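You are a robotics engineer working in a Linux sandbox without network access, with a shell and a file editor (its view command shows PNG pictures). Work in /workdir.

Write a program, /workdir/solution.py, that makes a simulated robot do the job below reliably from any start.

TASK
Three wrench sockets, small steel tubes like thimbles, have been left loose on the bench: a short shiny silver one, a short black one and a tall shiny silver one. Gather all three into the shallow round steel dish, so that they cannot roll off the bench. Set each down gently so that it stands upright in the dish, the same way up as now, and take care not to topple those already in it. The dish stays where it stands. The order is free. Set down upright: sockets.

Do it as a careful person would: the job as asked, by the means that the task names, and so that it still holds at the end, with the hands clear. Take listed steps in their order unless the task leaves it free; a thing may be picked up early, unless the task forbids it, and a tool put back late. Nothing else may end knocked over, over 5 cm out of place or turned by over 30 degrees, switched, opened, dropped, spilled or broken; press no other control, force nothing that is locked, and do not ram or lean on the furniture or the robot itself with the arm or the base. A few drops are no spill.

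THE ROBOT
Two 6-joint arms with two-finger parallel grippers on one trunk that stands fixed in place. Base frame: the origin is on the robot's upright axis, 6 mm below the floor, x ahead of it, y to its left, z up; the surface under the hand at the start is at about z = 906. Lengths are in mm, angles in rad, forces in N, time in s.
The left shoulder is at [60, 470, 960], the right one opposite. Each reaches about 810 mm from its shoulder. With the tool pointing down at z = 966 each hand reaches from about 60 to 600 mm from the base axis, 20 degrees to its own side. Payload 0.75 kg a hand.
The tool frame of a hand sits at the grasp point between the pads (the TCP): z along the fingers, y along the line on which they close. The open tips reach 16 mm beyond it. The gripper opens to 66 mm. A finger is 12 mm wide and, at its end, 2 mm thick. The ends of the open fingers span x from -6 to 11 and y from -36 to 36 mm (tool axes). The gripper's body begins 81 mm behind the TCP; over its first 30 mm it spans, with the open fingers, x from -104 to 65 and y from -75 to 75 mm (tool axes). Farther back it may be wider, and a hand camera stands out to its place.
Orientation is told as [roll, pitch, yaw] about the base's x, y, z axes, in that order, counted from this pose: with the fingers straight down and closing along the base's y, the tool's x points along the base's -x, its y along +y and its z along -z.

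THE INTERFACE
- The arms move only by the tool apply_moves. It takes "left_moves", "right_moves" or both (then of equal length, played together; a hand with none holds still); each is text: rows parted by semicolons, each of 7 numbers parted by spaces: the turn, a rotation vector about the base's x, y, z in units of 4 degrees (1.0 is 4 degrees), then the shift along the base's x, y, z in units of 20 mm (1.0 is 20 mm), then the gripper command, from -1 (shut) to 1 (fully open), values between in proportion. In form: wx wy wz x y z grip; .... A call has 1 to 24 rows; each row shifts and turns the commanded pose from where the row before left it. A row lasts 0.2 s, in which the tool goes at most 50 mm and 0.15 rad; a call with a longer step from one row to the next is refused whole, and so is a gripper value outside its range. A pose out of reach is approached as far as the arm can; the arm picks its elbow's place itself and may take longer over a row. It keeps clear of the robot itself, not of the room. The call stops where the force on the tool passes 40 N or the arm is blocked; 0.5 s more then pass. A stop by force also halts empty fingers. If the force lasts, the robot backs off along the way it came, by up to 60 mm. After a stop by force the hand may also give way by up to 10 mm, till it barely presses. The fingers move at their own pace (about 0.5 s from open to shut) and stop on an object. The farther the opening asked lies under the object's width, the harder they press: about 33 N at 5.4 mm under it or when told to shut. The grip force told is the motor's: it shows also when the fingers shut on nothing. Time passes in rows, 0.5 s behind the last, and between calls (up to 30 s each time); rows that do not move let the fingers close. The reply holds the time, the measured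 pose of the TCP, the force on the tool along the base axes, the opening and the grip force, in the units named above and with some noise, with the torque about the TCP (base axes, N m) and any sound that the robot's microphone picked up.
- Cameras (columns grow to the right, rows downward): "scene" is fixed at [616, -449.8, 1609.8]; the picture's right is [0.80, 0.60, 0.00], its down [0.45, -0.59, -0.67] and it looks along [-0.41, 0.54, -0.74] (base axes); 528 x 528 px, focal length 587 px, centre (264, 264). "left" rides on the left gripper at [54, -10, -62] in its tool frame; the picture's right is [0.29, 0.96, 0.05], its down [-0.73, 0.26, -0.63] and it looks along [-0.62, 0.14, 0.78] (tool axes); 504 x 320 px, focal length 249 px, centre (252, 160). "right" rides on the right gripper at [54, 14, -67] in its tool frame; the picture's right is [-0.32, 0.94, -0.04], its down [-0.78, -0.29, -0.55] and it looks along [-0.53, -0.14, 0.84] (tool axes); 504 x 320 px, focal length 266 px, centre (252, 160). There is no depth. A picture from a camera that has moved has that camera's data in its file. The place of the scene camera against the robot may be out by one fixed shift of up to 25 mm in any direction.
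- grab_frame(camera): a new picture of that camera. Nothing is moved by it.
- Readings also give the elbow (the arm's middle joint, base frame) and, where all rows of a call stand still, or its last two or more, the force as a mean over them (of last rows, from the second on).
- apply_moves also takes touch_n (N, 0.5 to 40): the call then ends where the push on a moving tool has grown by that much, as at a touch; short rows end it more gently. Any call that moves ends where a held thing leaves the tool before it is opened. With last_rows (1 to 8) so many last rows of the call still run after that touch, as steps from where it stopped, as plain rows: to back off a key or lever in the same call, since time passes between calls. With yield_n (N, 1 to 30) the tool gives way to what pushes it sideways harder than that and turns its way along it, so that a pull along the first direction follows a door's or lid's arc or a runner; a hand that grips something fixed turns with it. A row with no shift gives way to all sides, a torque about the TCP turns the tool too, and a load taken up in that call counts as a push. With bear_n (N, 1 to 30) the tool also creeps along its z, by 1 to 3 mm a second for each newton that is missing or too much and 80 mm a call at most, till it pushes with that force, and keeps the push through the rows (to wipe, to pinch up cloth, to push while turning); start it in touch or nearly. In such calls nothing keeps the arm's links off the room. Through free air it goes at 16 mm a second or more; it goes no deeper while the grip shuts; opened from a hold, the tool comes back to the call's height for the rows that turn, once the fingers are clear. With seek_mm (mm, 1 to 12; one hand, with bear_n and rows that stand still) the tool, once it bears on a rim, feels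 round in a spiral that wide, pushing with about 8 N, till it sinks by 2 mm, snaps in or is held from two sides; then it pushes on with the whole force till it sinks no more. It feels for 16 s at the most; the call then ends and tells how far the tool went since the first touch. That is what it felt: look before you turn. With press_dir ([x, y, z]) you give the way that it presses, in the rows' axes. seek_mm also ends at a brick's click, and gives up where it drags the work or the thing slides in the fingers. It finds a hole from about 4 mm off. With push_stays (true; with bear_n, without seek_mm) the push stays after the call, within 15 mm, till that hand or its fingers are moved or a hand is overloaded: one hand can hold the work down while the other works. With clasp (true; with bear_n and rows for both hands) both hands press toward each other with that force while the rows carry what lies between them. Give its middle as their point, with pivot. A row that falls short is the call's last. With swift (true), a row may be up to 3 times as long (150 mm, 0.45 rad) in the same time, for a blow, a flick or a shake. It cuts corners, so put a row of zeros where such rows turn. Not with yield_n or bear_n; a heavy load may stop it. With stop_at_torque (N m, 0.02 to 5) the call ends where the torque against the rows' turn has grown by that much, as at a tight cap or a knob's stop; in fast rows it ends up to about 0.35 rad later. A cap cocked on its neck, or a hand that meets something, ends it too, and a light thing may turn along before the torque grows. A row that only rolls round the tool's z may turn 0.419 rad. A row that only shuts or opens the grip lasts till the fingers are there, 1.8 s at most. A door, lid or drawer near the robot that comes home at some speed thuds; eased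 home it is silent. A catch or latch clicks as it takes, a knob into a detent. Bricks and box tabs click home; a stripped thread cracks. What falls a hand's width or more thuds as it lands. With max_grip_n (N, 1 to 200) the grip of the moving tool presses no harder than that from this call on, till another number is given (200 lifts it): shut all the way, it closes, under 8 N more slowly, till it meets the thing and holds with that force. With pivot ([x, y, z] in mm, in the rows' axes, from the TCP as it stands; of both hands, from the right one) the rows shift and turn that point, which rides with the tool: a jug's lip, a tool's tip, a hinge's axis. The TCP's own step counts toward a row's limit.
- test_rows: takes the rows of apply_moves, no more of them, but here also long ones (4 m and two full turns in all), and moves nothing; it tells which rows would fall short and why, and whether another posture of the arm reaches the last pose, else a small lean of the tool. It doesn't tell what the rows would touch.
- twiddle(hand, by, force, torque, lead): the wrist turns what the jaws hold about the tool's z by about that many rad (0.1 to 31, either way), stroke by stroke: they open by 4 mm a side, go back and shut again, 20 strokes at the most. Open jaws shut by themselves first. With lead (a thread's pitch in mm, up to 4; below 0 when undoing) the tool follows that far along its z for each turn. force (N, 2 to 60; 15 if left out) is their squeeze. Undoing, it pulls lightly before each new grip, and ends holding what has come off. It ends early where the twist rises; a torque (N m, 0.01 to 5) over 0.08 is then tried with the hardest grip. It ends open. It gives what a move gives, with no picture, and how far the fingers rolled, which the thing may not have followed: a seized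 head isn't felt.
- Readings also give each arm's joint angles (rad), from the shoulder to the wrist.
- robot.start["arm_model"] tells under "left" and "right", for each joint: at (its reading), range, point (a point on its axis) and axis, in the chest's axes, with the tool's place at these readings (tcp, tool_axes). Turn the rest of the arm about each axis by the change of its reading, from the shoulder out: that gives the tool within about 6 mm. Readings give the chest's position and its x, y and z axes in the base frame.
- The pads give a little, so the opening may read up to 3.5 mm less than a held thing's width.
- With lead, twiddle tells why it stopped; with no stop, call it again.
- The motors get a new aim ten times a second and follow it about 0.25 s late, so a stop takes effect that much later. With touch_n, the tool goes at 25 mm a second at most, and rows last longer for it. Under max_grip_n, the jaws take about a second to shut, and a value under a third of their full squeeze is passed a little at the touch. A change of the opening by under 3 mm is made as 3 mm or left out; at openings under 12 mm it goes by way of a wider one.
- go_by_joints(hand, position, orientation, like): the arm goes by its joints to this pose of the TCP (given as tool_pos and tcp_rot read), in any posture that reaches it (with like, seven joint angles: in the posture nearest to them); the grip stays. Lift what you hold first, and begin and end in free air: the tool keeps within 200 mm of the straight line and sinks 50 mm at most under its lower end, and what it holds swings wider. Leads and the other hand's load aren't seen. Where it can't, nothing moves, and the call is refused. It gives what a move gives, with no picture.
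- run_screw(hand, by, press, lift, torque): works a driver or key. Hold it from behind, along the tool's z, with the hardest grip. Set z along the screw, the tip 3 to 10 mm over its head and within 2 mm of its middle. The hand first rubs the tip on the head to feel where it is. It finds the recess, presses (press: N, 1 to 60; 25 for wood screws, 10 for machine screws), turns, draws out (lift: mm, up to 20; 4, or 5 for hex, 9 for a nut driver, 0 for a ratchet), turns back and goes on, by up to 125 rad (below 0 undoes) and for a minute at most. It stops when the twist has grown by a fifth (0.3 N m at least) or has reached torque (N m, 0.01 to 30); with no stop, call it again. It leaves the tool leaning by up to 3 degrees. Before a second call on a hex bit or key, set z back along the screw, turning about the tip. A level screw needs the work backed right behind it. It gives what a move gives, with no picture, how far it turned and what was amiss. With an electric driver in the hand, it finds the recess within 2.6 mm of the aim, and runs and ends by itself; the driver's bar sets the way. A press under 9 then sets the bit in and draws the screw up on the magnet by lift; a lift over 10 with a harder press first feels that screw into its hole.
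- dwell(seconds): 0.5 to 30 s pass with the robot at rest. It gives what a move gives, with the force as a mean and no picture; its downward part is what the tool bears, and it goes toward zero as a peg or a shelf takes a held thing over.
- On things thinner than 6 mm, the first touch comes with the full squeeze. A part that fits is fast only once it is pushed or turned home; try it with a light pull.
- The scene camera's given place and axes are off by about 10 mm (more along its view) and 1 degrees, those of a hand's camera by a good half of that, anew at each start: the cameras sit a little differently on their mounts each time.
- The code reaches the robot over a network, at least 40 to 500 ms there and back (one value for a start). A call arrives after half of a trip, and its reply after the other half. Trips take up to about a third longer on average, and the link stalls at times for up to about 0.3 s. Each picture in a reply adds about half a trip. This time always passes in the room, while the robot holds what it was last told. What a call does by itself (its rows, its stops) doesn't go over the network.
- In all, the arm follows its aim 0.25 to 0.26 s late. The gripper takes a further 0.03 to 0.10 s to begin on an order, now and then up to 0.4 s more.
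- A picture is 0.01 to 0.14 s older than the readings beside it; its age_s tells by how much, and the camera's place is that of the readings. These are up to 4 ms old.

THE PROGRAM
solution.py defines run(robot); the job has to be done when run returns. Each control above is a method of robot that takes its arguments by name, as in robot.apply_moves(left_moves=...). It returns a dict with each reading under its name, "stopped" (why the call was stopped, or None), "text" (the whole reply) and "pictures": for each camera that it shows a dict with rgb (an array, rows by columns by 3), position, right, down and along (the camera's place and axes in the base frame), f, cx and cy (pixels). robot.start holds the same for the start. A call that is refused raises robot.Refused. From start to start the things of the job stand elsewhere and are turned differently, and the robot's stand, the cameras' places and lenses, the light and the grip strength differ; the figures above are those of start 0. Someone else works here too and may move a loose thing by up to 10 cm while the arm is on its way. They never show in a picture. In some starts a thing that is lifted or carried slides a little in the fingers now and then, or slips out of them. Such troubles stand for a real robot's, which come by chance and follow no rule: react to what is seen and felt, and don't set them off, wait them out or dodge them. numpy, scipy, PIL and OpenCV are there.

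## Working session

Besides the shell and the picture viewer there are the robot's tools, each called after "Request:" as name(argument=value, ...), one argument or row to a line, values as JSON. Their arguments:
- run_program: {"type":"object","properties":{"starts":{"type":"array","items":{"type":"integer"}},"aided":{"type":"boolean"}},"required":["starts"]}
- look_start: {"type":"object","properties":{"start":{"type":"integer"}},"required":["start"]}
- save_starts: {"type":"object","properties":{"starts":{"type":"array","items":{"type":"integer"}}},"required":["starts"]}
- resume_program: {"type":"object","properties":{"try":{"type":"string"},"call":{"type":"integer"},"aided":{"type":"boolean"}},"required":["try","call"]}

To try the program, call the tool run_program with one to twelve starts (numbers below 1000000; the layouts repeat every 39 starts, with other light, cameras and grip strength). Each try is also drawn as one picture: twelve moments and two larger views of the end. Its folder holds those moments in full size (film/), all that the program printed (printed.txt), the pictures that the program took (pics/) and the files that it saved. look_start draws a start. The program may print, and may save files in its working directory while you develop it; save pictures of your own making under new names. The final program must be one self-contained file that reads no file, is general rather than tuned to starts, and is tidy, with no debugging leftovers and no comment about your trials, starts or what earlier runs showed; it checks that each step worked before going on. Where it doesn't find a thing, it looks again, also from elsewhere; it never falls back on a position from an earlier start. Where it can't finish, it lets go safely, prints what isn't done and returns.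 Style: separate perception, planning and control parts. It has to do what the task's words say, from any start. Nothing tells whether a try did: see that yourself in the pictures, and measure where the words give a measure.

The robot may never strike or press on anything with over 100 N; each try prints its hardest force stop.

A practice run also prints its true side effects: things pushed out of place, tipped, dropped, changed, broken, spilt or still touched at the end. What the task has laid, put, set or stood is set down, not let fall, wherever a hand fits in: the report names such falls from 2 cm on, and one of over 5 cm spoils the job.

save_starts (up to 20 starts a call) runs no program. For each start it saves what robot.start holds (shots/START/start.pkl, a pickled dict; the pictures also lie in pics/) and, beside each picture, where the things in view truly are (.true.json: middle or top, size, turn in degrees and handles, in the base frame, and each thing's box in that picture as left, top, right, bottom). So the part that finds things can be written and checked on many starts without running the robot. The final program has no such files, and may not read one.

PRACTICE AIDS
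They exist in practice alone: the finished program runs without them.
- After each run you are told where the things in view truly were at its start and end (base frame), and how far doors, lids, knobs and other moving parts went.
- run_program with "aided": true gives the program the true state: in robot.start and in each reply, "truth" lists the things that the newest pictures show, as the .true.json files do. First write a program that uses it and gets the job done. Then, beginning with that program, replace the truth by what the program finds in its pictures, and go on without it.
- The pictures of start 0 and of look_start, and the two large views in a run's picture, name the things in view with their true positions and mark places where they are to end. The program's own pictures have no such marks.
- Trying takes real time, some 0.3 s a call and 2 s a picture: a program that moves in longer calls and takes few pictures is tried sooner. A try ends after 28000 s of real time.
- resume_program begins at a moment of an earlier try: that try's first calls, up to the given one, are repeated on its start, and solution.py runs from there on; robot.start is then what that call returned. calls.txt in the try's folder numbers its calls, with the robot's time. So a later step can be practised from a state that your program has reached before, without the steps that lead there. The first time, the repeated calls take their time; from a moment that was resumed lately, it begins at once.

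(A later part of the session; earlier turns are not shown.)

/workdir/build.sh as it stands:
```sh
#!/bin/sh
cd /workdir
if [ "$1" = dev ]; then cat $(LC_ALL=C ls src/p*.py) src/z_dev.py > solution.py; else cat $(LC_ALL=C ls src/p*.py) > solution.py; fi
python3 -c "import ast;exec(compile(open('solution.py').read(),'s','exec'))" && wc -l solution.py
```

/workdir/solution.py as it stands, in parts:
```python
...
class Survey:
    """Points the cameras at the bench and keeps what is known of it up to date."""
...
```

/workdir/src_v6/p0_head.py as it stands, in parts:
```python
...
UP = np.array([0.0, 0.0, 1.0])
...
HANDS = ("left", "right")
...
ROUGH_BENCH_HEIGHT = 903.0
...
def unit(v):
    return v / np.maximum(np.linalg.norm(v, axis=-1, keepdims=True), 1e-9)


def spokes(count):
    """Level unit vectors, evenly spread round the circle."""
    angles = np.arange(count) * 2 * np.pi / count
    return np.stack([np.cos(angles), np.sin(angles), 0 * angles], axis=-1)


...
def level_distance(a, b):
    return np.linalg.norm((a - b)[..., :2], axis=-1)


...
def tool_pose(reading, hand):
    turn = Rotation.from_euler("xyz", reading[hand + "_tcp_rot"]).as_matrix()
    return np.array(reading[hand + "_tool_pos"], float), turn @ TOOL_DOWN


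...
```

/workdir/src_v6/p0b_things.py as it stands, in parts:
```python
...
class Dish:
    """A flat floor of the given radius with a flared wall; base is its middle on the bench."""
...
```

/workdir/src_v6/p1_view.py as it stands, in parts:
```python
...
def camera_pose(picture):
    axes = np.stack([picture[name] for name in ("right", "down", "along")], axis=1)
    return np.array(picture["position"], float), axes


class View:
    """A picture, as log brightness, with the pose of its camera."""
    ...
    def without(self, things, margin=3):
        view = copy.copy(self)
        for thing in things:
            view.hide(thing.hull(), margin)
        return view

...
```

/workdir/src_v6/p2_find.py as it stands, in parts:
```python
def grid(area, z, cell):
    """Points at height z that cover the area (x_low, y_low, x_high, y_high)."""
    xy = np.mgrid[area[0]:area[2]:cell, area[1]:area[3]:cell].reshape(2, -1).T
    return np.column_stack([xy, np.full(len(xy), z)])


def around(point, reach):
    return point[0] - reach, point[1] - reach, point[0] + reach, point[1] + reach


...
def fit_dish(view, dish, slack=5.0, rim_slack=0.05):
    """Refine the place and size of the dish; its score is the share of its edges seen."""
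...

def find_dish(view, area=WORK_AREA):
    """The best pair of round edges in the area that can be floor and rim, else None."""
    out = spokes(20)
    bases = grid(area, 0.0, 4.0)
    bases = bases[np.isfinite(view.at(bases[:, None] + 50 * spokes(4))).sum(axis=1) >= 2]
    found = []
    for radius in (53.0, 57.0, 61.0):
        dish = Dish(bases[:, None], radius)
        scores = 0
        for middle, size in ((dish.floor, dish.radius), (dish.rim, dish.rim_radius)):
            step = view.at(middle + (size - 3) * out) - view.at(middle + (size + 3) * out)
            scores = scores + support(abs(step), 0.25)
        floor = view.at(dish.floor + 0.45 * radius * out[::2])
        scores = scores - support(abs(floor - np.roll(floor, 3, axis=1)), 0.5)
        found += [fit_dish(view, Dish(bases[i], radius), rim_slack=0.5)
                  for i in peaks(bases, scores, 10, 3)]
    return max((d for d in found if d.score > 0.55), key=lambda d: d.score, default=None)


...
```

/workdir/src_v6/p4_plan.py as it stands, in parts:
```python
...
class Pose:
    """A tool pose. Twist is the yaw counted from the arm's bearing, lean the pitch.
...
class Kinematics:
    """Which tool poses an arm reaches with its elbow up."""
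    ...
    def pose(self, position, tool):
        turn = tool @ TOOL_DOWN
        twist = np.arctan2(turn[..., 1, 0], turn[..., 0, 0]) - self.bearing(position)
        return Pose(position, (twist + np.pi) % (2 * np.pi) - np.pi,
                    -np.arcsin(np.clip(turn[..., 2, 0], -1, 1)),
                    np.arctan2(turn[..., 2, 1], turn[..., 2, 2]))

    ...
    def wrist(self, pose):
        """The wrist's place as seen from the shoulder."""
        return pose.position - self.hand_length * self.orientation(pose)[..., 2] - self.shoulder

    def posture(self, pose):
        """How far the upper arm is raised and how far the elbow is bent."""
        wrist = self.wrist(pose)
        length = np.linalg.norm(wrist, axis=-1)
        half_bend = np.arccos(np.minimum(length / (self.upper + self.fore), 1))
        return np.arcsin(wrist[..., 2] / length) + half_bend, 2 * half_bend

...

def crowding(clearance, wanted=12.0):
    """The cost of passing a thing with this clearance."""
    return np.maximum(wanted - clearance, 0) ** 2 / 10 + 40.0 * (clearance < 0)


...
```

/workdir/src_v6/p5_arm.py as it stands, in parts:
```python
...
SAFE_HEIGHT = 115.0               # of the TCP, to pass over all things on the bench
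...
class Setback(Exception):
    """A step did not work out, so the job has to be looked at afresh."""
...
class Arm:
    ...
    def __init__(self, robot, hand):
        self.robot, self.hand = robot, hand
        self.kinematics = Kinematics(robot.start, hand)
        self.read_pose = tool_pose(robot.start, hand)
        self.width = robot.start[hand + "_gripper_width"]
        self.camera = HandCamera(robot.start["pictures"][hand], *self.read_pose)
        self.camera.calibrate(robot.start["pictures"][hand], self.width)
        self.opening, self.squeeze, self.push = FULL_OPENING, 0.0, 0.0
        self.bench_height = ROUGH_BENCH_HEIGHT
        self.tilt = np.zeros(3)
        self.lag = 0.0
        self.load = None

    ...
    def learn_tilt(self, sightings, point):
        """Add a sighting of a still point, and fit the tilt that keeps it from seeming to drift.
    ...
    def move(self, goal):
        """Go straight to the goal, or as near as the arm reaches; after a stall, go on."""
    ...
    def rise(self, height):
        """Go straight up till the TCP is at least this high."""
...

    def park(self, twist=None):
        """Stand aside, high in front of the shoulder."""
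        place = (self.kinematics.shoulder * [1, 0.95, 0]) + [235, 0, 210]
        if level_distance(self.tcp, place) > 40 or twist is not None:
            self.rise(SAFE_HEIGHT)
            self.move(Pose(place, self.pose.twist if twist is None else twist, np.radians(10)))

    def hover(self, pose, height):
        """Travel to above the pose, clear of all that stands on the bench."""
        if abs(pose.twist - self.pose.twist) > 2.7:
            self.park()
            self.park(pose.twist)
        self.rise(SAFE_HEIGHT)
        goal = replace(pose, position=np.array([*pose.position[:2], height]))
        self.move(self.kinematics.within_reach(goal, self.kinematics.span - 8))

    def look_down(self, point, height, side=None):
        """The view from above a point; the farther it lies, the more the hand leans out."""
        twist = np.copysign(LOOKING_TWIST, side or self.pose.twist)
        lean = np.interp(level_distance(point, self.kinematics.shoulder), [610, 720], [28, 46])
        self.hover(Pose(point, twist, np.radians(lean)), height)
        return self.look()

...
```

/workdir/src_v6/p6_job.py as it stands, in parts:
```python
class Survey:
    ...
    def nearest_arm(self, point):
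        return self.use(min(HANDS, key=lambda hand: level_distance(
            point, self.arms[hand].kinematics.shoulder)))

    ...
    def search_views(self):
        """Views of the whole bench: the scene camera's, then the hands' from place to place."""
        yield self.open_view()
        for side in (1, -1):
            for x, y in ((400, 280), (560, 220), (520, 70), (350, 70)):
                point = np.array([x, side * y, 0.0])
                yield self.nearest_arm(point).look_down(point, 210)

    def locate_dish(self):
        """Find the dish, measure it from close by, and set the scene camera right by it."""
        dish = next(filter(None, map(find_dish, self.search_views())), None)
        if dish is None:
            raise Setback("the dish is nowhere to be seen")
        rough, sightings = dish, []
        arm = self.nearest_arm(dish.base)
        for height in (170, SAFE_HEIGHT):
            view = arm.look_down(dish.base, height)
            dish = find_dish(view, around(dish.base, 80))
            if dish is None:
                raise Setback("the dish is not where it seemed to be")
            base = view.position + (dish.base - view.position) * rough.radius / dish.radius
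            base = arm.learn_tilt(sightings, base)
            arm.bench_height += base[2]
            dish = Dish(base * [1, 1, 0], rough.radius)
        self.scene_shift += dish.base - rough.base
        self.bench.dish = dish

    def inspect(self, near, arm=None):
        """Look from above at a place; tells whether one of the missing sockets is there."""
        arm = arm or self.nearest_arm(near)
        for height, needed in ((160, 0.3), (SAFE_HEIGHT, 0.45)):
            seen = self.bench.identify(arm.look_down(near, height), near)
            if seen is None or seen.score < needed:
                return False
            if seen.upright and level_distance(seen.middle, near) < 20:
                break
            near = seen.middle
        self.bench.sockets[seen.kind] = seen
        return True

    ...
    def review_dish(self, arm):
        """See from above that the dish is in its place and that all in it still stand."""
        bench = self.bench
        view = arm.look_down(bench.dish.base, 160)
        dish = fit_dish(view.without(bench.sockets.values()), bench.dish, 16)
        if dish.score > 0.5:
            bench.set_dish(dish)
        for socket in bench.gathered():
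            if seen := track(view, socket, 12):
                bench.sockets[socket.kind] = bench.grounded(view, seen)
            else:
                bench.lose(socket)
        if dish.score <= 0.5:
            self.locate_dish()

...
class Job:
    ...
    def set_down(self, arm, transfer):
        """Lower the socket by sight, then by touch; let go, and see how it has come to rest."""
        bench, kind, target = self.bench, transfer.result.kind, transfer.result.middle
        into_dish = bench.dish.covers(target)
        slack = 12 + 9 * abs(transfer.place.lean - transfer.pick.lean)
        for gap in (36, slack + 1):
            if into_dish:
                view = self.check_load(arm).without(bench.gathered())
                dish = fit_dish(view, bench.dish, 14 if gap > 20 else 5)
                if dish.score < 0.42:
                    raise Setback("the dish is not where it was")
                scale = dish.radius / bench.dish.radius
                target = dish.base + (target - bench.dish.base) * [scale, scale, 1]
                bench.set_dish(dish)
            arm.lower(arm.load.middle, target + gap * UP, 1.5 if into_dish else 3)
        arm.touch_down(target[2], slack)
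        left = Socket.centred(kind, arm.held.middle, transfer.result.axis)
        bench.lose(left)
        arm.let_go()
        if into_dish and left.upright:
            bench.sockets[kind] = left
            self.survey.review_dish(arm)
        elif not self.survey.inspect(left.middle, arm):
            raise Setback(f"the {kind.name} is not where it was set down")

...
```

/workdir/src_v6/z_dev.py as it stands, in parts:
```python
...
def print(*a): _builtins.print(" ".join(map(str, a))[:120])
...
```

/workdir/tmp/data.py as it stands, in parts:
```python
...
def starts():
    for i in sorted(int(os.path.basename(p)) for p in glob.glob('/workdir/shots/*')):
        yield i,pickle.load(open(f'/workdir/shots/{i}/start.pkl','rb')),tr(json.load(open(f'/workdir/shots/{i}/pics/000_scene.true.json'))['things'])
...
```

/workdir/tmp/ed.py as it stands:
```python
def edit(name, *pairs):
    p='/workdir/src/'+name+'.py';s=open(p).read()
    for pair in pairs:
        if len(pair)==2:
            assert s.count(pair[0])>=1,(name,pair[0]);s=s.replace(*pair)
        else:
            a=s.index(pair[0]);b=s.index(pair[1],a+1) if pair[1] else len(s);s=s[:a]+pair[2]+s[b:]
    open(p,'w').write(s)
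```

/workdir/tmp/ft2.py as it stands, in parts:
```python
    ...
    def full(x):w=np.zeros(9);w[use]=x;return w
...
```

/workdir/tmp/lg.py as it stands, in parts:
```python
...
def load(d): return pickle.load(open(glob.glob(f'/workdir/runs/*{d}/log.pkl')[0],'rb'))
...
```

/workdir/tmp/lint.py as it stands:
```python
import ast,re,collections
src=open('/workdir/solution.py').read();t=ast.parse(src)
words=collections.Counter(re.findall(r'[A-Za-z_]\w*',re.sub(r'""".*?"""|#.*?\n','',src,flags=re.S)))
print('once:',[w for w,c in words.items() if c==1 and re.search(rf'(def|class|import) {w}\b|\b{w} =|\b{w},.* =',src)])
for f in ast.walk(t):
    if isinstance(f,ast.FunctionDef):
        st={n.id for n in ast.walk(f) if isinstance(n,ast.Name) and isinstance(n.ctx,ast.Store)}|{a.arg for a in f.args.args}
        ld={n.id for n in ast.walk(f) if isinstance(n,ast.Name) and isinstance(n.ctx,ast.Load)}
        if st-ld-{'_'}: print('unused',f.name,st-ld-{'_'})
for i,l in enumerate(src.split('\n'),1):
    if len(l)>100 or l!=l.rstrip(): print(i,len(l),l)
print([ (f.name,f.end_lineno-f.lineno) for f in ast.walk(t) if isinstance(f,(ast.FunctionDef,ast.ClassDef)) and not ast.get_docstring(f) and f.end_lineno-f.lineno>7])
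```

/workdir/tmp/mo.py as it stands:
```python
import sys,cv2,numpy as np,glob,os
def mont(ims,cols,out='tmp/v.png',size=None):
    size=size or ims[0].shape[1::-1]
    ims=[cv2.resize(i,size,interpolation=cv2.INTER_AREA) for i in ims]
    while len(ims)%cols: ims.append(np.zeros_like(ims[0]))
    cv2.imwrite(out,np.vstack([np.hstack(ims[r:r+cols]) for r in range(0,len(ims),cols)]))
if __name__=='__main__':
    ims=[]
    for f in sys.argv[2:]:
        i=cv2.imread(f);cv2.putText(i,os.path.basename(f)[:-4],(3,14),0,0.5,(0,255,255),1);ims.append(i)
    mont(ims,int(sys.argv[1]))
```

```bash
cd /workdir/tmp && cat > evd.py <<'E'
from data import *
D=pickle.load(open('dishA.pkl','rb'))+pickle.load(open('dishB.pkl','rb'))
def mk(c):
    v=View.__new__(View);v.tone=c['tone'].astype(np.float32);v.position,v.axes,v.focal,v.middle=c['pos'],c['axes'],c['f'],c['mid'];return v
rng=np.random.default_rng(0)
def multi(v,d,s,r=20,n=6):
    return max((fit_dish(v,replace(d,base=d.base+o),s) for o in [0*UP,*r*spokes(n)]),key=lambda x:x.score)
for s in (14,16):
    C=[c for c in D if c['slack']==s]
    print(s,len(C),'shift',np.percentile([level_distance(c['prior'][0],c['fit'][0]) for c in C],[50,90,100]),'score',np.percentile([c['fit'][2] for c in C],[0,10,50]))
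    for off in (0,12,20,28,36,60):
        R=[]
        for c in C:
            v=mk(c);a=rng.uniform(0,7);d=Dish(c['fit'][0]+off*np.array([np.cos(a),np.sin(a),0]),c['prior'][1]) if off else Dish(*c['prior'])
            R.append([(level_distance(x.base,c['fit'][0]),x.score) for x in (fit_dish(v,d,s),multi(v,d,s))])
        R=np.array(R);th=0.42 if s==14 else 0.5
        print('  off',off,*[f"| ok {np.sum((R[:,k,0]<3)&(R[:,k,1]>th))} wrong {np.sum((R[:,k,0]>=3)&(R[:,k,1]>th))} maxwrongscore {R[R[:,k,0]>=3,k,1].max(initial=0):.2f}" for k in (0,1)])
E
python3 evd.py
```

```text
14 60 shift [ 3.85  8.23 15.03] score [0.46 0.51 0.59]
  off 0 | ok 60 wrong 0 maxwrongscore 0.00 | ok 60 wrong 0 maxwrongscore 0.00
  off 12 | ok 59 wrong 0 maxwrongscore 0.37 | ok 60 wrong 0 maxwrongscore 0.00
  off 20 | ok 19 wrong 5 maxwrongscore 0.45 | ok 60 wrong 0 maxwrongscore 0.00
  off 28 | ok 3 wrong 3 maxwrongscore 0.46 | ok 60 wrong 0 maxwrongscore 0.00
  off 36 | ok 1 wrong 2 maxwrongscore 0.45 | ok 40 wrong 3 maxwrongscore 0.47
  off 60 | ok 1 wrong 0 maxwrongscore 0.41 | ok 3 wrong 1 maxwrongscore 0.45
16 76 shift [1.9  3.55 8.95] score [0.73 0.79 0.86]
  off 0 | ok 76 wrong 0 maxwrongscore 0.00 | ok 76 wrong 0 maxwrongscore 0.00
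  off 12 | ok 76 wrong 0 maxwrongscore 0.00 | ok 76 wrong 0 maxwrongscore 0.00
  off 20 | ok 18 wrong 0 maxwrongscore 0.48 | ok 76 wrong 0 maxwrongscore 0.00
  off 28 | ok 1 wrong 1 maxwrongscore 0.52 | ok 76 wrong 0 maxwrongscore 0.00
  off 36 | ok 1 wrong 0 maxwrongscore 0.47 | ok 57 wrong 2 maxwrongscore 0.58
  off 60 | ok 0 wrong 0 maxwrongscore 0.33 | ok 0 wrong 0 maxwrongscore 0.36
```

```bash
cd /workdir/tmp && cat > e43.py <<'E'
from ed import edit
edit('p2_find',
('def find_dish(view','''def track_dish(view, dish):
    """The best fit for the dish within a few centimetres of its known place."""
    guesses = [dish] + [replace(dish, base=dish.base + offset) for offset in 20 * spokes(6)]
    return max((fit_dish(view, guess, 14) for guess in guesses), key=lambda d: d.score)


def find_dish(view'''))
edit('p4_plan',
('def crowding(','''def parking_place(arm, eye):
    """High up in front of the shoulder, or swung outward if it would hide the bench from the eye."""
    sights = unit(grid((290, -340, 660, 341), 30.0, 40.0) - eye)

    def room(place):
        return min(np.linalg.norm(np.cross(sights, place + 130 * UP - eye), axis=1).min(), 100)

    outward = np.sign(arm.shoulder[1])
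    return max((arm.shoulder * [1, 1, 0] + [ahead, outward * aside, 210]
                for ahead, aside in ((235, -24), (165, 200))), key=room)


def crowding('''),
('"""High up in front of the shoulder, or swung outward if it would hide the bench from the eye."""','"""High in front of the shoulder, or swung outward if that would hide the bench from the eye."""'),
('"""High in front of the shoulder, or swung outward if that would hide the bench from the eye."""','"""High in front of the shoulder, or swung outward to leave the eye a view of the bench."""'))
edit('p5_arm',
("""        self.read_pose = tool_pose(robot.start, hand)
""","""        self.home = parking_place(self.kinematics, camera_pose(robot.start["pictures"]["scene"])[0])
        self.read_pose = tool_pose(robot.start, hand)
"""),
('    def park(self','    def hover(','''    def park(self, twist=None):
        """Stand aside, where there is also room to turn the hand."""
        if level_distance(self.tcp, self.home) > 40 or twist is not None:
            self.rise(SAFE_HEIGHT)
            self.move(Pose(self.home, self.pose.twist if twist is None else twist, np.radians(10)))

'''))
edit('p6_job',
('    def locate_dish(self):','    def inspect(','''    def measure_dish(self, rough):
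        """The dish as seen from close by, which also tells the bench's height; else None."""
        arm, dish, sightings = self.nearest_arm(rough.base), rough, []
        for height in (170, SAFE_HEIGHT):
            view = arm.look_down(dish.base, height)
            dish = find_dish(view, around(dish.base, 80))
            if dish is None:
                return None
            base = view.position + (dish.base - view.position) * rough.radius / dish.radius
            base = arm.learn_tilt(sightings, base)
            arm.bench_height += base[2]
            dish = Dish(base * [1, 1, 0], rough.radius)
        return dish

    def locate_dish(self):
        """Find and measure the dish. If the scene camera shows it, that camera is set right."""
        for number, rough in enumerate(map(find_dish, self.search_views())):
            if dish := rough and self.measure_dish(rough):
                if number == 0 and level_distance(dish.base, rough.base) < 70:
                    self.scene_shift += dish.base - rough.base
                self.bench.dish = dish
                return
        raise Setback("the dish is nowhere to be seen")

'''),
("fit_dish(view.without(bench.sockets.values()), bench.dish, 16)","track_dish(view.without(bench.sockets.values()), bench.dish)"),
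("for gap in (36, slack + 1):","for gap, measure in ((36, track_dish), (slack + 1, fit_dish)):"),
("fit_dish(view, bench.dish, 14 if gap > 20 else 5)","measure(view, bench.dish)"))
E
python3 e43.py; python3 - <<'E'
from data import *
S=pickle.load(open('S.pkl','rb'));i,st,T=next(starts());K={h:Kinematics(st,h) for h in HANDS}
def seg(a,b,n=8): return np.linspace(a,b,n)
def clear(k,place,eye,things):
    p=Pose(place,2.6,np.radians(10));w=k.wrist(p);r,b=k.posture(p);e=k.shoulder+k.upper*(np.cos(r)*unit(w*[1,1,0])+np.sin(r)*UP);w=w+k.shoulder
    pts=np.concatenate([seg(k.shoulder,e),seg(e,w),seg(w,place),[place+100*UP]]);rad=np.r_[np.full(24,40),100]
    return min((np.linalg.norm(np.cross(unit(t-eye),pts-eye),axis=1)-rad).min() for t in things)
n=0;worst=[]
for i,eye,_,things in S:
    for h in HANDS:
        p=parking_place(K[h],eye);d=K[h].shoulder*[1,.95,0]+[235,0,210];worst.append(clear(K[h],p,eye,things))
        if abs(p[1])>500:print(i,h[0],eye.round(),round(clear(K[h],d,eye,things)),round(worst[-1]),end='; ')
print(np.sort(worst)[:6])
sh=[]
for i,st,T in starts():
    p=st['pictures']['scene'];pos,ax=camera_pose(p)
    if i%3==0 and 'pa' in T:
        c=np.array(T['pa']['centre']);d=find_dish(View(p,pos-903*UP,ax),around(c,90))
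        if d:sh.append(level_distance(d.base,c))
print(np.percentile(sh,[50,90,100]))
E
```

```text
9 l [411. 781. 934.] 47 238; 42 r [ 398. -721.  705.] 42 198; 54 l [540. 852. 766.] 101 244; 56 r [ 508. -593.  665.] 98 283; 401 l [-87. 674. 778.] -25 76; 476 l [-74. 732. 841.] -43 80; 478 l [ 416. 1077.  688.] 27 112; 479 l [482. 869. 776.] 30 190; 509 r [ 406. -614.  824.] 84 272; 514 l [-134.  424.  610.] 82 40; [40.28 72.37 76.17 79.74 80.52 81.84]
[18.14 31.19 36.12]
```

```bash
cd /workdir/tmp && python3 - <<'E'
from ed import edit
edit('p5_arm',("""        self.home = parking_place(self.kinematics, camera_pose(robot.start["pictures"]["scene"])[0])
""","""        eye = camera_pose(robot.start["pictures"]["scene"])[0] - ROUGH_BENCH_HEIGHT * UP
        self.home = parking_place(self.kinematics, eye)
"""))
E
cd .. && ./build.sh && (cd tmp; python3 lint.py | cut -c1-150) && ./build.sh dev
```

```text
1914 solution.py
once: ['numpy', '__getitem__']
[('__init__', 10), ('__init__', 13), ('__init__', 10), ('__init__', 13)]
1959 solution.py
```

Request:
run_program(
  starts=[21,25,42,509,401,476,478,514],
  aided=true,
)

```text
start 21: the program ran to its end; ended at 276 s after 187 calls; force stops 0; side effects: none; picture: runs/032_start21/film.png
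truly, at the start (base frame, mm): 21 mm socket middle [487.0, 226.0, 917.0], turned -82.0 degrees; parts dish middle [508.0, -49.0, 915.0], turned -104.0 degrees; 22 mm impact socket middle [486.0, -191.0, 917.0], turned -83.0 degrees; 24 mm deep socket middle [349.0, 29.0, 932.0], turned -14.0 degrees; shop sponge middle [537.0, 892.0, 917.0]
truly, at the end (base frame, mm): 21 mm socket middle [489.0, -29.0, 921.0], turned -88.0 degrees; parts dish middle [508.0, -49.0, 915.0], turned -103.0 degrees; 22 mm impact socket middle [541.0, -41.0, 921.0], turned -65.0 degrees; 24 mm deep socket middle [503.0, -82.0, 936.0], turned -32.0 degrees; rubber mallet middle [496.0, -659.0, 927.0], turned -127.0 degrees
truly, parts that move: vent button slides from 0 (shut) to 4 (open) mm: -0 at the start, -0 to -0 on the way, -0 at the end; bulb test button slides from 0 (shut) to 4 (open) mm: -0 at the start, -0 to -0 on the way, -0 at the end; cap tester pump turns from 0 (shut) to 32 (open) degrees: -0 at the start, -0 to -0 on the way, -0 at the end; dust cap slides from 0 (shut) to 10 (open) mm: 0 at the start, 0 to 0 on the way, 0 at the end
Looking again: the short silver socket is not where it was.

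start 25: the program ran to its end; ended at 221 s after 188 calls; force stops 0; side effects: none; picture: runs/032_start25/film.png
truly, at the start (base frame, mm): 21 mm socket middle [546.0, 43.0, 920.0], turned -115.0 degrees; parts dish middle [583.0, -240.0, 918.0], turned -161.0 degrees; 22 mm impact socket middle [655.0, -325.0, 920.0], turned -8.0 degrees; 24 mm deep socket middle [476.0, -69.0, 935.0], turned -113.0 degrees; shop sponge middle [362.0, 759.0, 921.0]
truly, at the end (base frame, mm): 21 mm socket middle [561.0, -258.0, 924.0], turned -159.0 degrees; parts dish middle [583.0, -240.0, 918.0], turned -161.0 degrees; 22 mm impact socket middle [614.0, -250.0, 924.0], turned 10.0 degrees; 24 mm deep socket middle [576.0, -210.0, 939.0], turned -128.0 degrees
truly, parts that move: vent button slides from 0 (shut) to 4 (open) mm: -0 at the start, -0 to -0 on the way, -0 at the end; bulb test button slides from 0 (shut) to 4 (open) mm: -0 at the start, -0 to -0 on the way, -0 at the end; spark button slides from 0 (shut) to 4 (open) mm: -0 at the start, -0 to -0 on the way, -0 at the end; plug shield turns from 0 (shut) to 100 (open) degrees: 0 at the start, 0 to 0 on the way, 0 at the end

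start 42: the program ran to its end; ended at 574 s after 403 calls; force stops 0; side effects: none; picture: runs/032_start42/film.png
truly, at the start (base frame, mm): 21 mm socket middle [490.0, 291.0, 918.0], turned -63.0 degrees; parts dish middle [578.0, 109.0, 917.0], turned -164.0 degrees; 22 mm impact socket middle [420.0, -33.0, 918.0], turned 106.0 degrees; 24 mm deep socket middle [384.0, 158.0, 933.0], turned -148.0 degrees
truly, at the end (base frame, mm): 21 mm socket middle [594.0, 77.0, 922.0], turned -67.0 degrees; parts dish middle [578.0, 109.0, 917.0], turned -164.0 degrees; 22 mm impact socket middle [548.0, 115.0, 922.0], turned -85.0 degrees; 24 mm deep socket middle [594.0, 133.0, 937.0], turned -145.0 degrees
truly, parts that move: spark button slides from 0 (shut) to 4 (open) mm: -0 at the start, -0 to -0 on the way, -0 at the end; blast button slides from 0 (shut) to 4 (open) mm: -0 at the start, -0 to -0 on the way, -0 at the end
Looking again: the black socket has left the fingers.
44 black l [402. -14.] (-166 40 0) (-40 -42 0) UP
Looking again: the black socket has left the fingers.
222 black r [450. -36.] (-154 20 0) (-157 20 0) lay
271 black r [ 518. -117.] (-159 40 0) (-84 -42 0) UP

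start 509: the program ran to its end; ended at 215 s after 162 calls; force stops 0; side effects: none; picture: runs/032_start509/film.png
truly, at the start (base frame, mm): 21 mm socket middle [428.0, 317.0, 914.0], turned 125.0 degrees; parts dish middle [442.0, 177.0, 913.0], turned -96.0 degrees; 22 mm impact socket middle [418.0, -81.0, 914.0], turned -153.0 degrees; 24 mm deep socket middle [316.0, 99.0, 929.0], turned 12.0 degrees; rubber mallet middle [578.0, -539.0, 924.0], turned -126.0 degrees; radiator cap middle [682.0, 141.0, 904.0], turned -132.0 degrees
truly, at the end (base frame, mm): 21 mm socket middle [429.0, 204.0, 918.0], turned 111.0 degrees; parts dish middle [442.0, 177.0, 913.0], turned -96.0 degrees; 22 mm impact socket middle [476.0, 174.0, 918.0], turned -115.0 degrees; 24 mm deep socket middle [427.0, 149.0, 933.0], turned 26.0 degrees
Looking again: the black socket is not where it was.

start 401: the program ran to its end; ended at 308 s after 206 calls; force stops 0; side effects: none; picture: runs/032_start401/film.png
truly, at the start (base frame, mm): 21 mm socket middle [591.0, 160.0, 924.0], turned 97.0 degrees; parts dish middle [506.0, 53.0, 923.0], turned -109.0 degrees; 22 mm impact socket middle [474.0, -127.0, 924.0], turned 126.0 degrees; 24 mm deep socket middle [369.0, 82.0, 939.0], turned 170.0 degrees; tool battery middle [669.0, -189.0, 939.0], turned -119.0 degrees
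truly, at the end (base frame, mm): 21 mm socket middle [525.0, 23.0, 928.0], turned 94.0 degrees; parts dish middle [506.0, 53.0, 923.0], turned -109.0 degrees; 22 mm impact socket middle [480.0, 69.0, 928.0], turned 140.0 degrees; 24 mm deep socket middle [534.0, 77.0, 943.0], turned -170.0 degrees; rubber mallet middle [550.0, -596.0, 934.0], turned -123.0 degrees
truly, parts that move: vent button slides from 0 (shut) to 4 (open) mm: -0 at the start, -0 to -0 on the way, -0 at the end; bulb test button slides from 0 (shut) to 4 (open) mm: -0 at the start, -0 to -0 on the way, -0 at the end; spark button slides from 0 (shut) to 4 (open) mm: -0 at the start, -0 to -0 on the way, -0 at the end
Looking again: the tall silver socket is not where it was.

start 476: the program ran to its end; ended at 185 s after 148 calls; force stops 0; side effects: none; picture: runs/032_start476/film.png
truly, at the start (base frame, mm): 21 mm socket middle [483.0, 193.0, 914.0], turned 66.0 degrees; parts dish middle [549.0, 79.0, 914.0], turned 177.0 degrees; 22 mm impact socket middle [436.0, -86.0, 914.0], turned 31.0 degrees; 24 mm deep socket middle [353.0, 31.0, 929.0], turned -11.0 degrees; shop sponge middle [333.0, 1008.0, 915.0]; 68 mm wheel bearing middle [627.0, 841.0, 908.0], turned -65.0 degrees; 68 mm wheel bearing middle [620.0, 931.0, 908.0], turned -85.0 degrees; 68 mm wheel bearing middle [674.0, 754.0, 908.0], turned -52.0 degrees
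truly, at the end (base frame, mm): 21 mm socket middle [523.0, 96.0, 919.0], turned 50.0 degrees; parts dish middle [549.0, 79.0, 914.0], turned 177.0 degrees; 22 mm impact socket middle [550.0, 44.0, 919.0], turned 46.0 degrees; 24 mm deep socket middle [581.0, 95.0, 933.0], turned 29.0 degrees; rubber mallet middle [633.0, -470.0, 926.0], turned -133.0 degrees
truly, parts that move: spark button slides from 0 (shut) to 4 (open) mm: -0 at the start, -0 to -0 on the way, -0 at the end; vent button slides from 0 (shut) to 4 (open) mm: -0 at the start, -0 to -0 on the way, -0 at the end; bulb test button slides from 0 (shut) to 4 (open) mm: -0 at the start, -0 to -0 on the way, -0 at the end; cap tester pump turns from 0 (shut) to 32 (open) degrees: -0 at the start, -0 to -0 on the way, -0 at the end

start 478: the program ran to its end; ended at 252 s after 192 calls; force stops 0; side effects: none; picture: runs/032_start478/film.png
truly, at the start (base frame, mm): 21 mm socket middle [463.0, 241.0, 916.0], turned -58.0 degrees; parts dish middle [555.0, 102.0, 915.0], turned 166.0 degrees; 22 mm impact socket middle [579.0, -43.0, 916.0], turned 44.0 degrees; 24 mm deep socket middle [419.0, 82.0, 931.0], turned -77.0 degrees; shop sponge middle [330.0, 918.0, 916.0]; 68 mm wheel bearing middle [570.0, 647.0, 909.0], turned -92.0 degrees; sanding block middle [534.0, 997.0, 914.0], turned -5.0 degrees; 68 mm wheel bearing middle [642.0, 710.0, 909.0], turned -33.0 degrees; tool battery middle [692.0, -73.0, 931.0], turned -57.0 degrees; 68 mm wheel bearing middle [672.0, 803.0, 909.0], turned -85.0 degrees
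truly, at the end (base frame, mm): 21 mm socket middle [571.0, 71.0, 920.0], turned -59.0 degrees; parts dish middle [555.0, 102.0, 915.0], turned 166.0 degrees; 22 mm impact socket middle [523.0, 108.0, 920.0], turned 57.0 degrees; 24 mm deep socket middle [571.0, 130.0, 935.0], turned -56.0 degrees
truly, parts that move: vent button slides from 0 (shut) to 4 (open) mm: -0 at the start, -0 to -0 on the way, -0 at the end; cap tester pump turns from 0 (shut) to 32 (open) degrees: -0 at the start, -0 to -0 on the way, -0 at the end

start 514: the program ran to its end; ended at 280 s after 202 calls; force stops 0; side effects: none; picture: runs/032_start514/film.png
truly, at the start (base frame, mm): 21 mm socket middle [380.0, 226.0, 922.0], turned -30.0 degrees; parts dish middle [519.0, 160.0, 920.0], turned -154.0 degrees; 22 mm impact socket middle [512.0, -84.0, 922.0], turned 77.0 degrees; 24 mm deep socket middle [303.0, 77.0, 937.0], turned 9.0 degrees
truly, at the end (base frame, mm): 21 mm socket middle [491.0, 160.0, 926.0], turned -10.0 degrees; parts dish middle [519.0, 160.0, 920.0], turned -154.0 degrees; 22 mm impact socket middle [534.0, 131.0, 926.0], turned 115.0 degrees; 24 mm deep socket middle [536.0, 182.0, 941.0], turned 47.0 degrees; rubber mallet middle [600.0, -529.0, 932.0], turned -109.0 degrees
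truly, parts that move: vent button slides from 0 (shut) to 4 (open) mm: -0 at the start, -0 to -0 on the way, -0 at the end; bulb test button slides from 0 (shut) to 4 (open) mm: -0 at the start, -0 to -0 on the way, -0 at the end; cap tester pump turns from 0 (shut) to 32 (open) degrees: -0 at the start, -0 to -0 on the way, -0 at the end
Looking again: the short silver socket is not where it was.
```

```bash
cd /workdir && rm -rf src_v7 && cp -r src src_v7 && cat > tmp/exp_blind.py <<'E'


def parking_place(arm, eye):
    return arm.shoulder * [1, 0.95, 0] + [235, 0, 210]
_scene = Survey.scene_view
def _blind(self):
    view = _scene(self)
    if view.position[0] > 100:
        view.tone[:] = 4.0
    return view
Survey.scene_view = _blind
E
./build.sh dev && cat tmp/exp_blind.py >> solution.py; cat tmp/evs.py
```

```text
1959 solution.py
from data import *
from multiprocessing import Pool
def one(i):
    st=pickle.load(open(f'/workdir/shots/{i}/start.pkl','rb'));T=tr(json.load(open(f'/workdir/shots/{i}/pics/000_scene.true.json'))['things'])
    pic=st['pictures']['scene'];p,ax=camera_pose(pic);v=View(pic,p-903*UP,ax)
    def who(s):
        x,y=v.project(s.top)
        for k,o in T.items():
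            b=[o[n] for n in o if 'box' in n][0]
            if k!='pa' and b[0]<=x<=b[2] and b[1]<=y<=b[1]+(b[2]-b[0]): return k
        return 'x'
    C={k:[(who(s),s.score) for s in standing_candidates(v,K)] for k,K in KK.items()}
    F=find_standing(v);d=find_dish(v)
    return i,list(T),C,{k:(who(F[K]),round(float(F[K].score),2)) for k,K in KK.items() if K in F},None if d is None else (float(level_distance(d.base,np.array(T['pa']['centre']))) if 'pa' in T else -1,d.score),v.pixel_size(np.array([450,100,0]))
if __name__=='__main__':
    ids=sorted(int(os.path.basename(p)) for p in glob.glob('/workdir/shots/*'))
    R=Pool(2).map(one,ids)
    for i,T,C,F,d,px in R:
        bad=[k for k in KK if (k in T and F.get(k,('',))[0]!=k) or (k not in T and k in F)]
        if bad or d is None or d[0]>60 or d[1]<0.7: print(i,f'px{px:.2f}','hidden',[k for k in KK if k not in T],F,d and np.round(d,2),{k:[(w,round(float(s),2)) for w,s in C[k]] for k in bad})
    for k in KK:
        for w in (*KK,'x'):
            s=[max([sc for ww,sc in C[k] if ww==w],default=0) for i,T,C,F,d,px in R if (w in T or w=='x') and (w!='x' or len(T)==4)]
            print(k,'on',w,np.percentile(s,[0,2,5,25,50,75,95,98,100]))
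    print('px',np.percentile([r[-1] for r in R],[0,25,50,75,95,100]))
```

Request:
run_program(
  starts=[21,476,401,61,64],
  aided=true,
)

```text
start 21: the program ran to its end; ended at 227 s after 185 calls; force stops 0; side effects: none; picture: runs/033_start21/film.png
truly, at the start (base frame, mm): 21 mm socket middle [487.0, 226.0, 917.0], turned -82.0 degrees; parts dish middle [508.0, -49.0, 915.0], turned -104.0 degrees; 22 mm impact socket middle [486.0, -191.0, 917.0], turned -83.0 degrees; 24 mm deep socket middle [349.0, 29.0, 932.0], turned -14.0 degrees; shop sponge middle [537.0, 892.0, 917.0]
truly, at the end (base frame, mm): 21 mm socket middle [495.0, -20.0, 921.0], turned -108.0 degrees; parts dish middle [507.0, -47.0, 915.0], turned -103.0 degrees; 22 mm impact socket middle [542.0, -35.0, 921.0], turned -91.0 degrees; 24 mm deep socket middle [501.0, -80.0, 936.0], turned -32.0 degrees; rubber mallet middle [496.0, -659.0, 927.0], turned -127.0 degrees
truly, parts that move: vent button slides from 0 (shut) to 4 (open) mm: -0 at the start, -0 to -0 on the way, -0 at the end; bulb test button slides from 0 (shut) to 4 (open) mm: -0 at the start, -0 to -0 on the way, -0 at the end; cap tester pump turns from 0 (shut) to 32 (open) degrees: -0 at the start, -0 to -0 on the way, -0 at the end
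Looking again: the black socket is not where it was.

start 476: the program ran to its end; ended at 212 s after 172 calls; force stops 0; side effects: none; picture: runs/033_start476/film.png
truly, at the start (base frame, mm): 21 mm socket middle [483.0, 193.0, 914.0], turned 66.0 degrees; parts dish middle [549.0, 79.0, 914.0], turned 177.0 degrees; 22 mm impact socket middle [436.0, -86.0, 914.0], turned 31.0 degrees; 24 mm deep socket middle [353.0, 31.0, 929.0], turned -11.0 degrees; shop sponge middle [333.0, 1008.0, 915.0]; 68 mm wheel bearing middle [627.0, 841.0, 908.0], turned -65.0 degrees; 68 mm wheel bearing middle [620.0, 931.0, 908.0], turned -85.0 degrees; 68 mm wheel bearing middle [674.0, 754.0, 908.0], turned -52.0 degrees
truly, at the end (base frame, mm): 21 mm socket middle [521.0, 88.0, 919.0], turned 60.0 degrees; parts dish middle [549.0, 79.0, 914.0], turned 177.0 degrees; 22 mm impact socket middle [561.0, 47.0, 919.0], turned 48.0 degrees; 24 mm deep socket middle [575.0, 102.0, 933.0], turned -3.0 degrees; rubber mallet middle [633.0, -470.0, 926.0], turned -133.0 degrees
truly, parts that move: bulb test button slides from 0 (shut) to 4 (open) mm: -0 at the start, -0 to -0 on the way, -0 at the end; spark button slides from 0 (shut) to 4 (open) mm: -0 at the start, -0 to -0 on the way, -0 at the end; blast button slides from 0 (shut) to 4 (open) mm: -0 at the start, -0 to -0 on the way, -0 at the end; vent button slides from 0 (shut) to 4 (open) mm: -0 at the start, -0 to -0 on the way, -0 at the end; cap tester pump turns from 0 (shut) to 32 (open) degrees: -0 at the start, -0 to -0 on the way, -0 at the end
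Looking again: the short silver socket is not where it was.

start 401: the program ran to its end; ended at 330 s after 217 calls; force stops 0; side effects: none; picture: runs/033_start401/film.png
truly, at the start (base frame, mm): 21 mm socket middle [591.0, 160.0, 924.0], turned 97.0 degrees; parts dish middle [506.0, 53.0, 923.0], turned -109.0 degrees; 22 mm impact socket middle [474.0, -127.0, 924.0], turned 126.0 degrees; 24 mm deep socket middle [369.0, 82.0, 939.0], turned 170.0 degrees; tool battery middle [669.0, -189.0, 939.0], turned -119.0 degrees
truly, at the end (base frame, mm): 21 mm socket middle [525.0, 23.0, 928.0], turned 94.0 degrees; parts dish middle [506.0, 53.0, 923.0], turned -109.0 degrees; 22 mm impact socket middle [479.0, 70.0, 928.0], turned 141.0 degrees; 24 mm deep socket middle [533.0, 76.0, 943.0], turned -168.0 degrees; rubber mallet middle [550.0, -596.0, 934.0], turned -123.0 degrees
truly, parts that move: vent button slides from 0 (shut) to 4 (open) mm: -0 at the start, -0 to -0 on the way, -0 at the end; bulb test button slides from 0 (shut) to 4 (open) mm: -0 at the start, -0 to -0 on the way, -0 at the end; cap tester pump turns from 0 (shut) to 32 (open) degrees: -0 at the start, -0 to -0 on the way, -0 at the end; dust cap slides from 0 (shut) to 10 (open) mm: 0 at the start, 0 to 0 on the way, 0 at the end; spark button slides from 0 (shut) to 4 (open) mm: -0 at the start, -0 to -0 on the way, -0 at the end
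Looking again: the tall silver socket is not where it was.

start 61: the program ran to its end; ended at 548 s after 375 calls; force stops 0; side effects: none; picture: runs/033_start61/film.png
truly, at the start (base frame, mm): 21 mm socket middle [512.0, 238.0, 916.0], turned -35.0 degrees; parts dish middle [547.0, 79.0, 914.0], turned -158.0 degrees; 22 mm impact socket middle [614.0, -141.0, 916.0], turned -102.0 degrees; 24 mm deep socket middle [416.0, 58.0, 930.0], turned 160.0 degrees; shop sponge middle [436.0, 996.0, 916.0]; 68 mm wheel bearing middle [664.0, 801.0, 909.0], turned -70.0 degrees
truly, at the end (base frame, mm): 21 mm socket middle [516.0, 83.0, 919.0], turned -55.0 degrees; parts dish middle [547.0, 78.0, 914.0], turned -158.0 degrees; 22 mm impact socket middle [566.0, 50.0, 920.0], turned -90.0 degrees; 24 mm deep socket middle [561.0, 101.0, 934.0], turned -175.0 degrees; rubber mallet middle [591.0, -514.0, 927.0], turned -70.0 degrees
truly, parts that move: bulb test button slides from 0 (shut) to 4 (open) mm: -0 at the start, -0 to -0 on the way, -0 at the end; vent button slides from 0 (shut) to 4 (open) mm: -0 at the start, -0 to -0 on the way, -0 at the end
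Looking again: the short silver socket is not where it was.
244 tall  l [565.  85.] (-153 40 0) (-153 40 0) UP

start 64: the program ran to its end; ended at 352 s after 251 calls; force stops 0; side effects: none; picture: runs/033_start64/film.png
truly, at the start (base frame, mm): 21 mm socket middle [546.0, 43.0, 920.0], turned -115.0 degrees; parts dish middle [583.0, -240.0, 918.0], turned -161.0 degrees; 22 mm impact socket middle [655.0, -325.0, 920.0], turned -8.0 degrees; 24 mm deep socket middle [476.0, -69.0, 935.0], turned -113.0 degrees; shop sponge middle [362.0, 759.0, 921.0]
truly, at the end (base frame, mm): 21 mm socket middle [612.0, -251.0, 924.0], turned -159.0 degrees; parts dish middle [583.0, -239.0, 918.0], turned -161.0 degrees; 22 mm impact socket middle [655.0, -325.0, 920.0], turned -8.0 degrees; 24 mm deep socket middle [558.0, -230.0, 939.0], turned -129.0 degrees; shop sponge middle [362.0, 759.0, 921.0]
truly, parts that move: blast button slides from 0 (shut) to 4 (open) mm: -0 at the start, -0 to -0 on the way, -0 at the end; spark button slides from 0 (shut) to 4 (open) mm: -0 at the start, -0 to -0 on the way, -0 at the end; plug shield turns from 0 (shut) to 100 (open) degrees: 0 at the start, 0 to 0 on the way, 0 at the end; bulb test button slides from 0 (shut) to 4 (open) mm: -0 at the start, -0 to -0 on the way, -0 at the end; bearing packer quill slides from 0 (shut) to 75 (open) mm: -0 at the start, -0 to -0 on the way, -0 at the end
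Not done: the black socket does not stand in the dish.
```

Request:
save_starts(
  starts=[59,60,61,62,63,64,65,66,67,98,99,100,101,102,103,104,105,106,142,181],
)

```text
shots/59: start.pkl, pics/000_scene.true.json, pics/000_right.true.json, pics/000_left.true.json
shots/60: start.pkl, pics/000_scene.true.json, pics/000_right.true.json, pics/000_left.true.json
shots/61: start.pkl, pics/000_scene.true.json, pics/000_right.true.json, pics/000_left.true.json
shots/62: start.pkl, pics/000_scene.true.json, pics/000_right.true.json, pics/000_left.true.json
shots/63: start.pkl, pics/000_scene.true.json, pics/000_right.true.json, pics/000_left.true.json
shots/64: start.pkl, pics/000_scene.true.json, pics/000_right.true.json, pics/000_left.true.json
shots/65: start.pkl, pics/000_scene.true.json, pics/000_right.true.json, pics/000_left.true.json
shots/66: start.pkl, pics/000_scene.true.json, pics/000_right.true.json, pics/000_left.true.json
shots/67: start.pkl, pics/000_scene.true.json, pics/000_right.true.json, pics/000_left.true.json
shots/98: start.pkl, pics/000_scene.true.json, pics/000_right.true.json, pics/000_left.true.json
shots/99: start.pkl, pics/000_scene.true.json, pics/000_right.true.json, pics/000_left.true.json
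shots/100: start.pkl, pics/000_scene.true.json, pics/000_right.true.json, pics/000_left.true.json
shots/101: start.pkl, pics/000_scene.true.json, pics/000_right.true.json, pics/000_left.true.json
shots/102: start.pkl, pics/000_scene.true.json, pics/000_right.true.json, pics/000_left.true.json
shots/103: start.pkl, pics/000_scene.true.json, pics/000_right.true.json, pics/000_left.true.json
shots/104: start.pkl, pics/000_scene.true.json, pics/000_right.true.json, pics/000_left.true.json
shots/105: start.pkl, pics/000_scene.true.json, pics/000_right.true.json, pics/000_left.true.json
shots/106: start.pkl, pics/000_scene.true.json, pics/000_right.true.json, pics/000_left.true.json
shots/142: start.pkl, pics/000_scene.true.json, pics/000_right.true.json, pics/000_left.true.json
shots/181: start.pkl, pics/000_scene.true.json, pics/000_right.true.json, pics/000_left.true.json
```

```bash
cd /workdir; ls; ls src; cat build.sh; wc -l src/*; cd tmp; timeout 550 python3 evs.py 2>&1 | tail -40
```

```text
build.sh
pics
runs
shots
solution.py
src
src_v1
src_v2
src_v3
src_v4
src_v5
src_v6
src_v7
start0
tmp
p0_head.py
p0b_things.py
p1_view.py
p2_find.py
p2b_toppled.py
p3_bench.py
p4_plan.py
p5_arm.py
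p6_job.py
z_dev.py
#!/bin/sh
cd /workdir
if [ "$1" = dev ]; then cat $(LC_ALL=C ls src/p*.py) src/z_dev.py > solution.py; else cat $(LC_ALL=C ls src/p*.py) > solution.py; fi
python3 -c "import ast;exec(compile(open('solution.py').read(),'s','exec'))" && wc -l solution.py
   75 src/p0_head.py
  147 src/p0b_things.py
  157 src/p1_view.py
  229 src/p2_find.py
  136 src/p2b_toppled.py
   98 src/p3_bench.py
  508 src/p4_plan.py
  243 src/p5_arm.py
  321 src/p6_job.py
   45 src/z_dev.py
 1959 total
64 px1.54 hidden [] {'21': ('21', 0.98), '24': ('24', 0.99)} [27.5   0.98] {'22': []}
509 px1.48 hidden [] {'21': ('21', 0.94), '22': ('22', 0.99), '24': ('24', 0.99)} [64.5  0.9] {}
21 on 21 [0.85 0.86 0.88 0.92 0.95 0.98 1.   1.   1.  ]
21 on 22 [0.   0.   0.   0.   0.   0.   0.   0.69 0.85]
21 on 24 [0.   0.   0.   0.   0.67 0.76 0.83 0.89 0.94]
21 on x [0.   0.   0.   0.   0.   0.   0.65 0.67 0.76]
22 on 21 [0. 0. 0. 0. 0. 0. 0. 0. 0.]
22 on 22 [0.   0.73 0.76 0.88 0.93 0.97 0.99 1.   1.  ]
22 on 24 [0. 0. 0. 0. 0. 0. 0. 0. 0.]
22 on x [0. 0. 0. 0. 0. 0. 0. 0. 0.]
24 on 21 [0.   0.   0.   0.   0.   0.   0.   0.12 0.7 ]
24 on 22 [0.   0.   0.   0.   0.   0.   0.   0.12 0.69]
24 on 24 [0.83 0.86 0.87 0.93 0.96 0.99 1.   1.   1.  ]
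24 on x [0. 0. 0. 0. 0. 0. 0. 0. 0.]
px [1.03 1.26 1.41 1.58 2.16 2.36]
```

```bash
cd /workdir; grep -n "search_views" -r src; sed -n '/class Survey/,$p' src/p5*.py | head -330
```

```text
src/p6_job.py:31:    def search_views(self):
src/p6_job.py:55:        for number, rough in enumerate(map(find_dish, self.search_views())):
src/p6_job.py:80:        for view in self.search_views():
```

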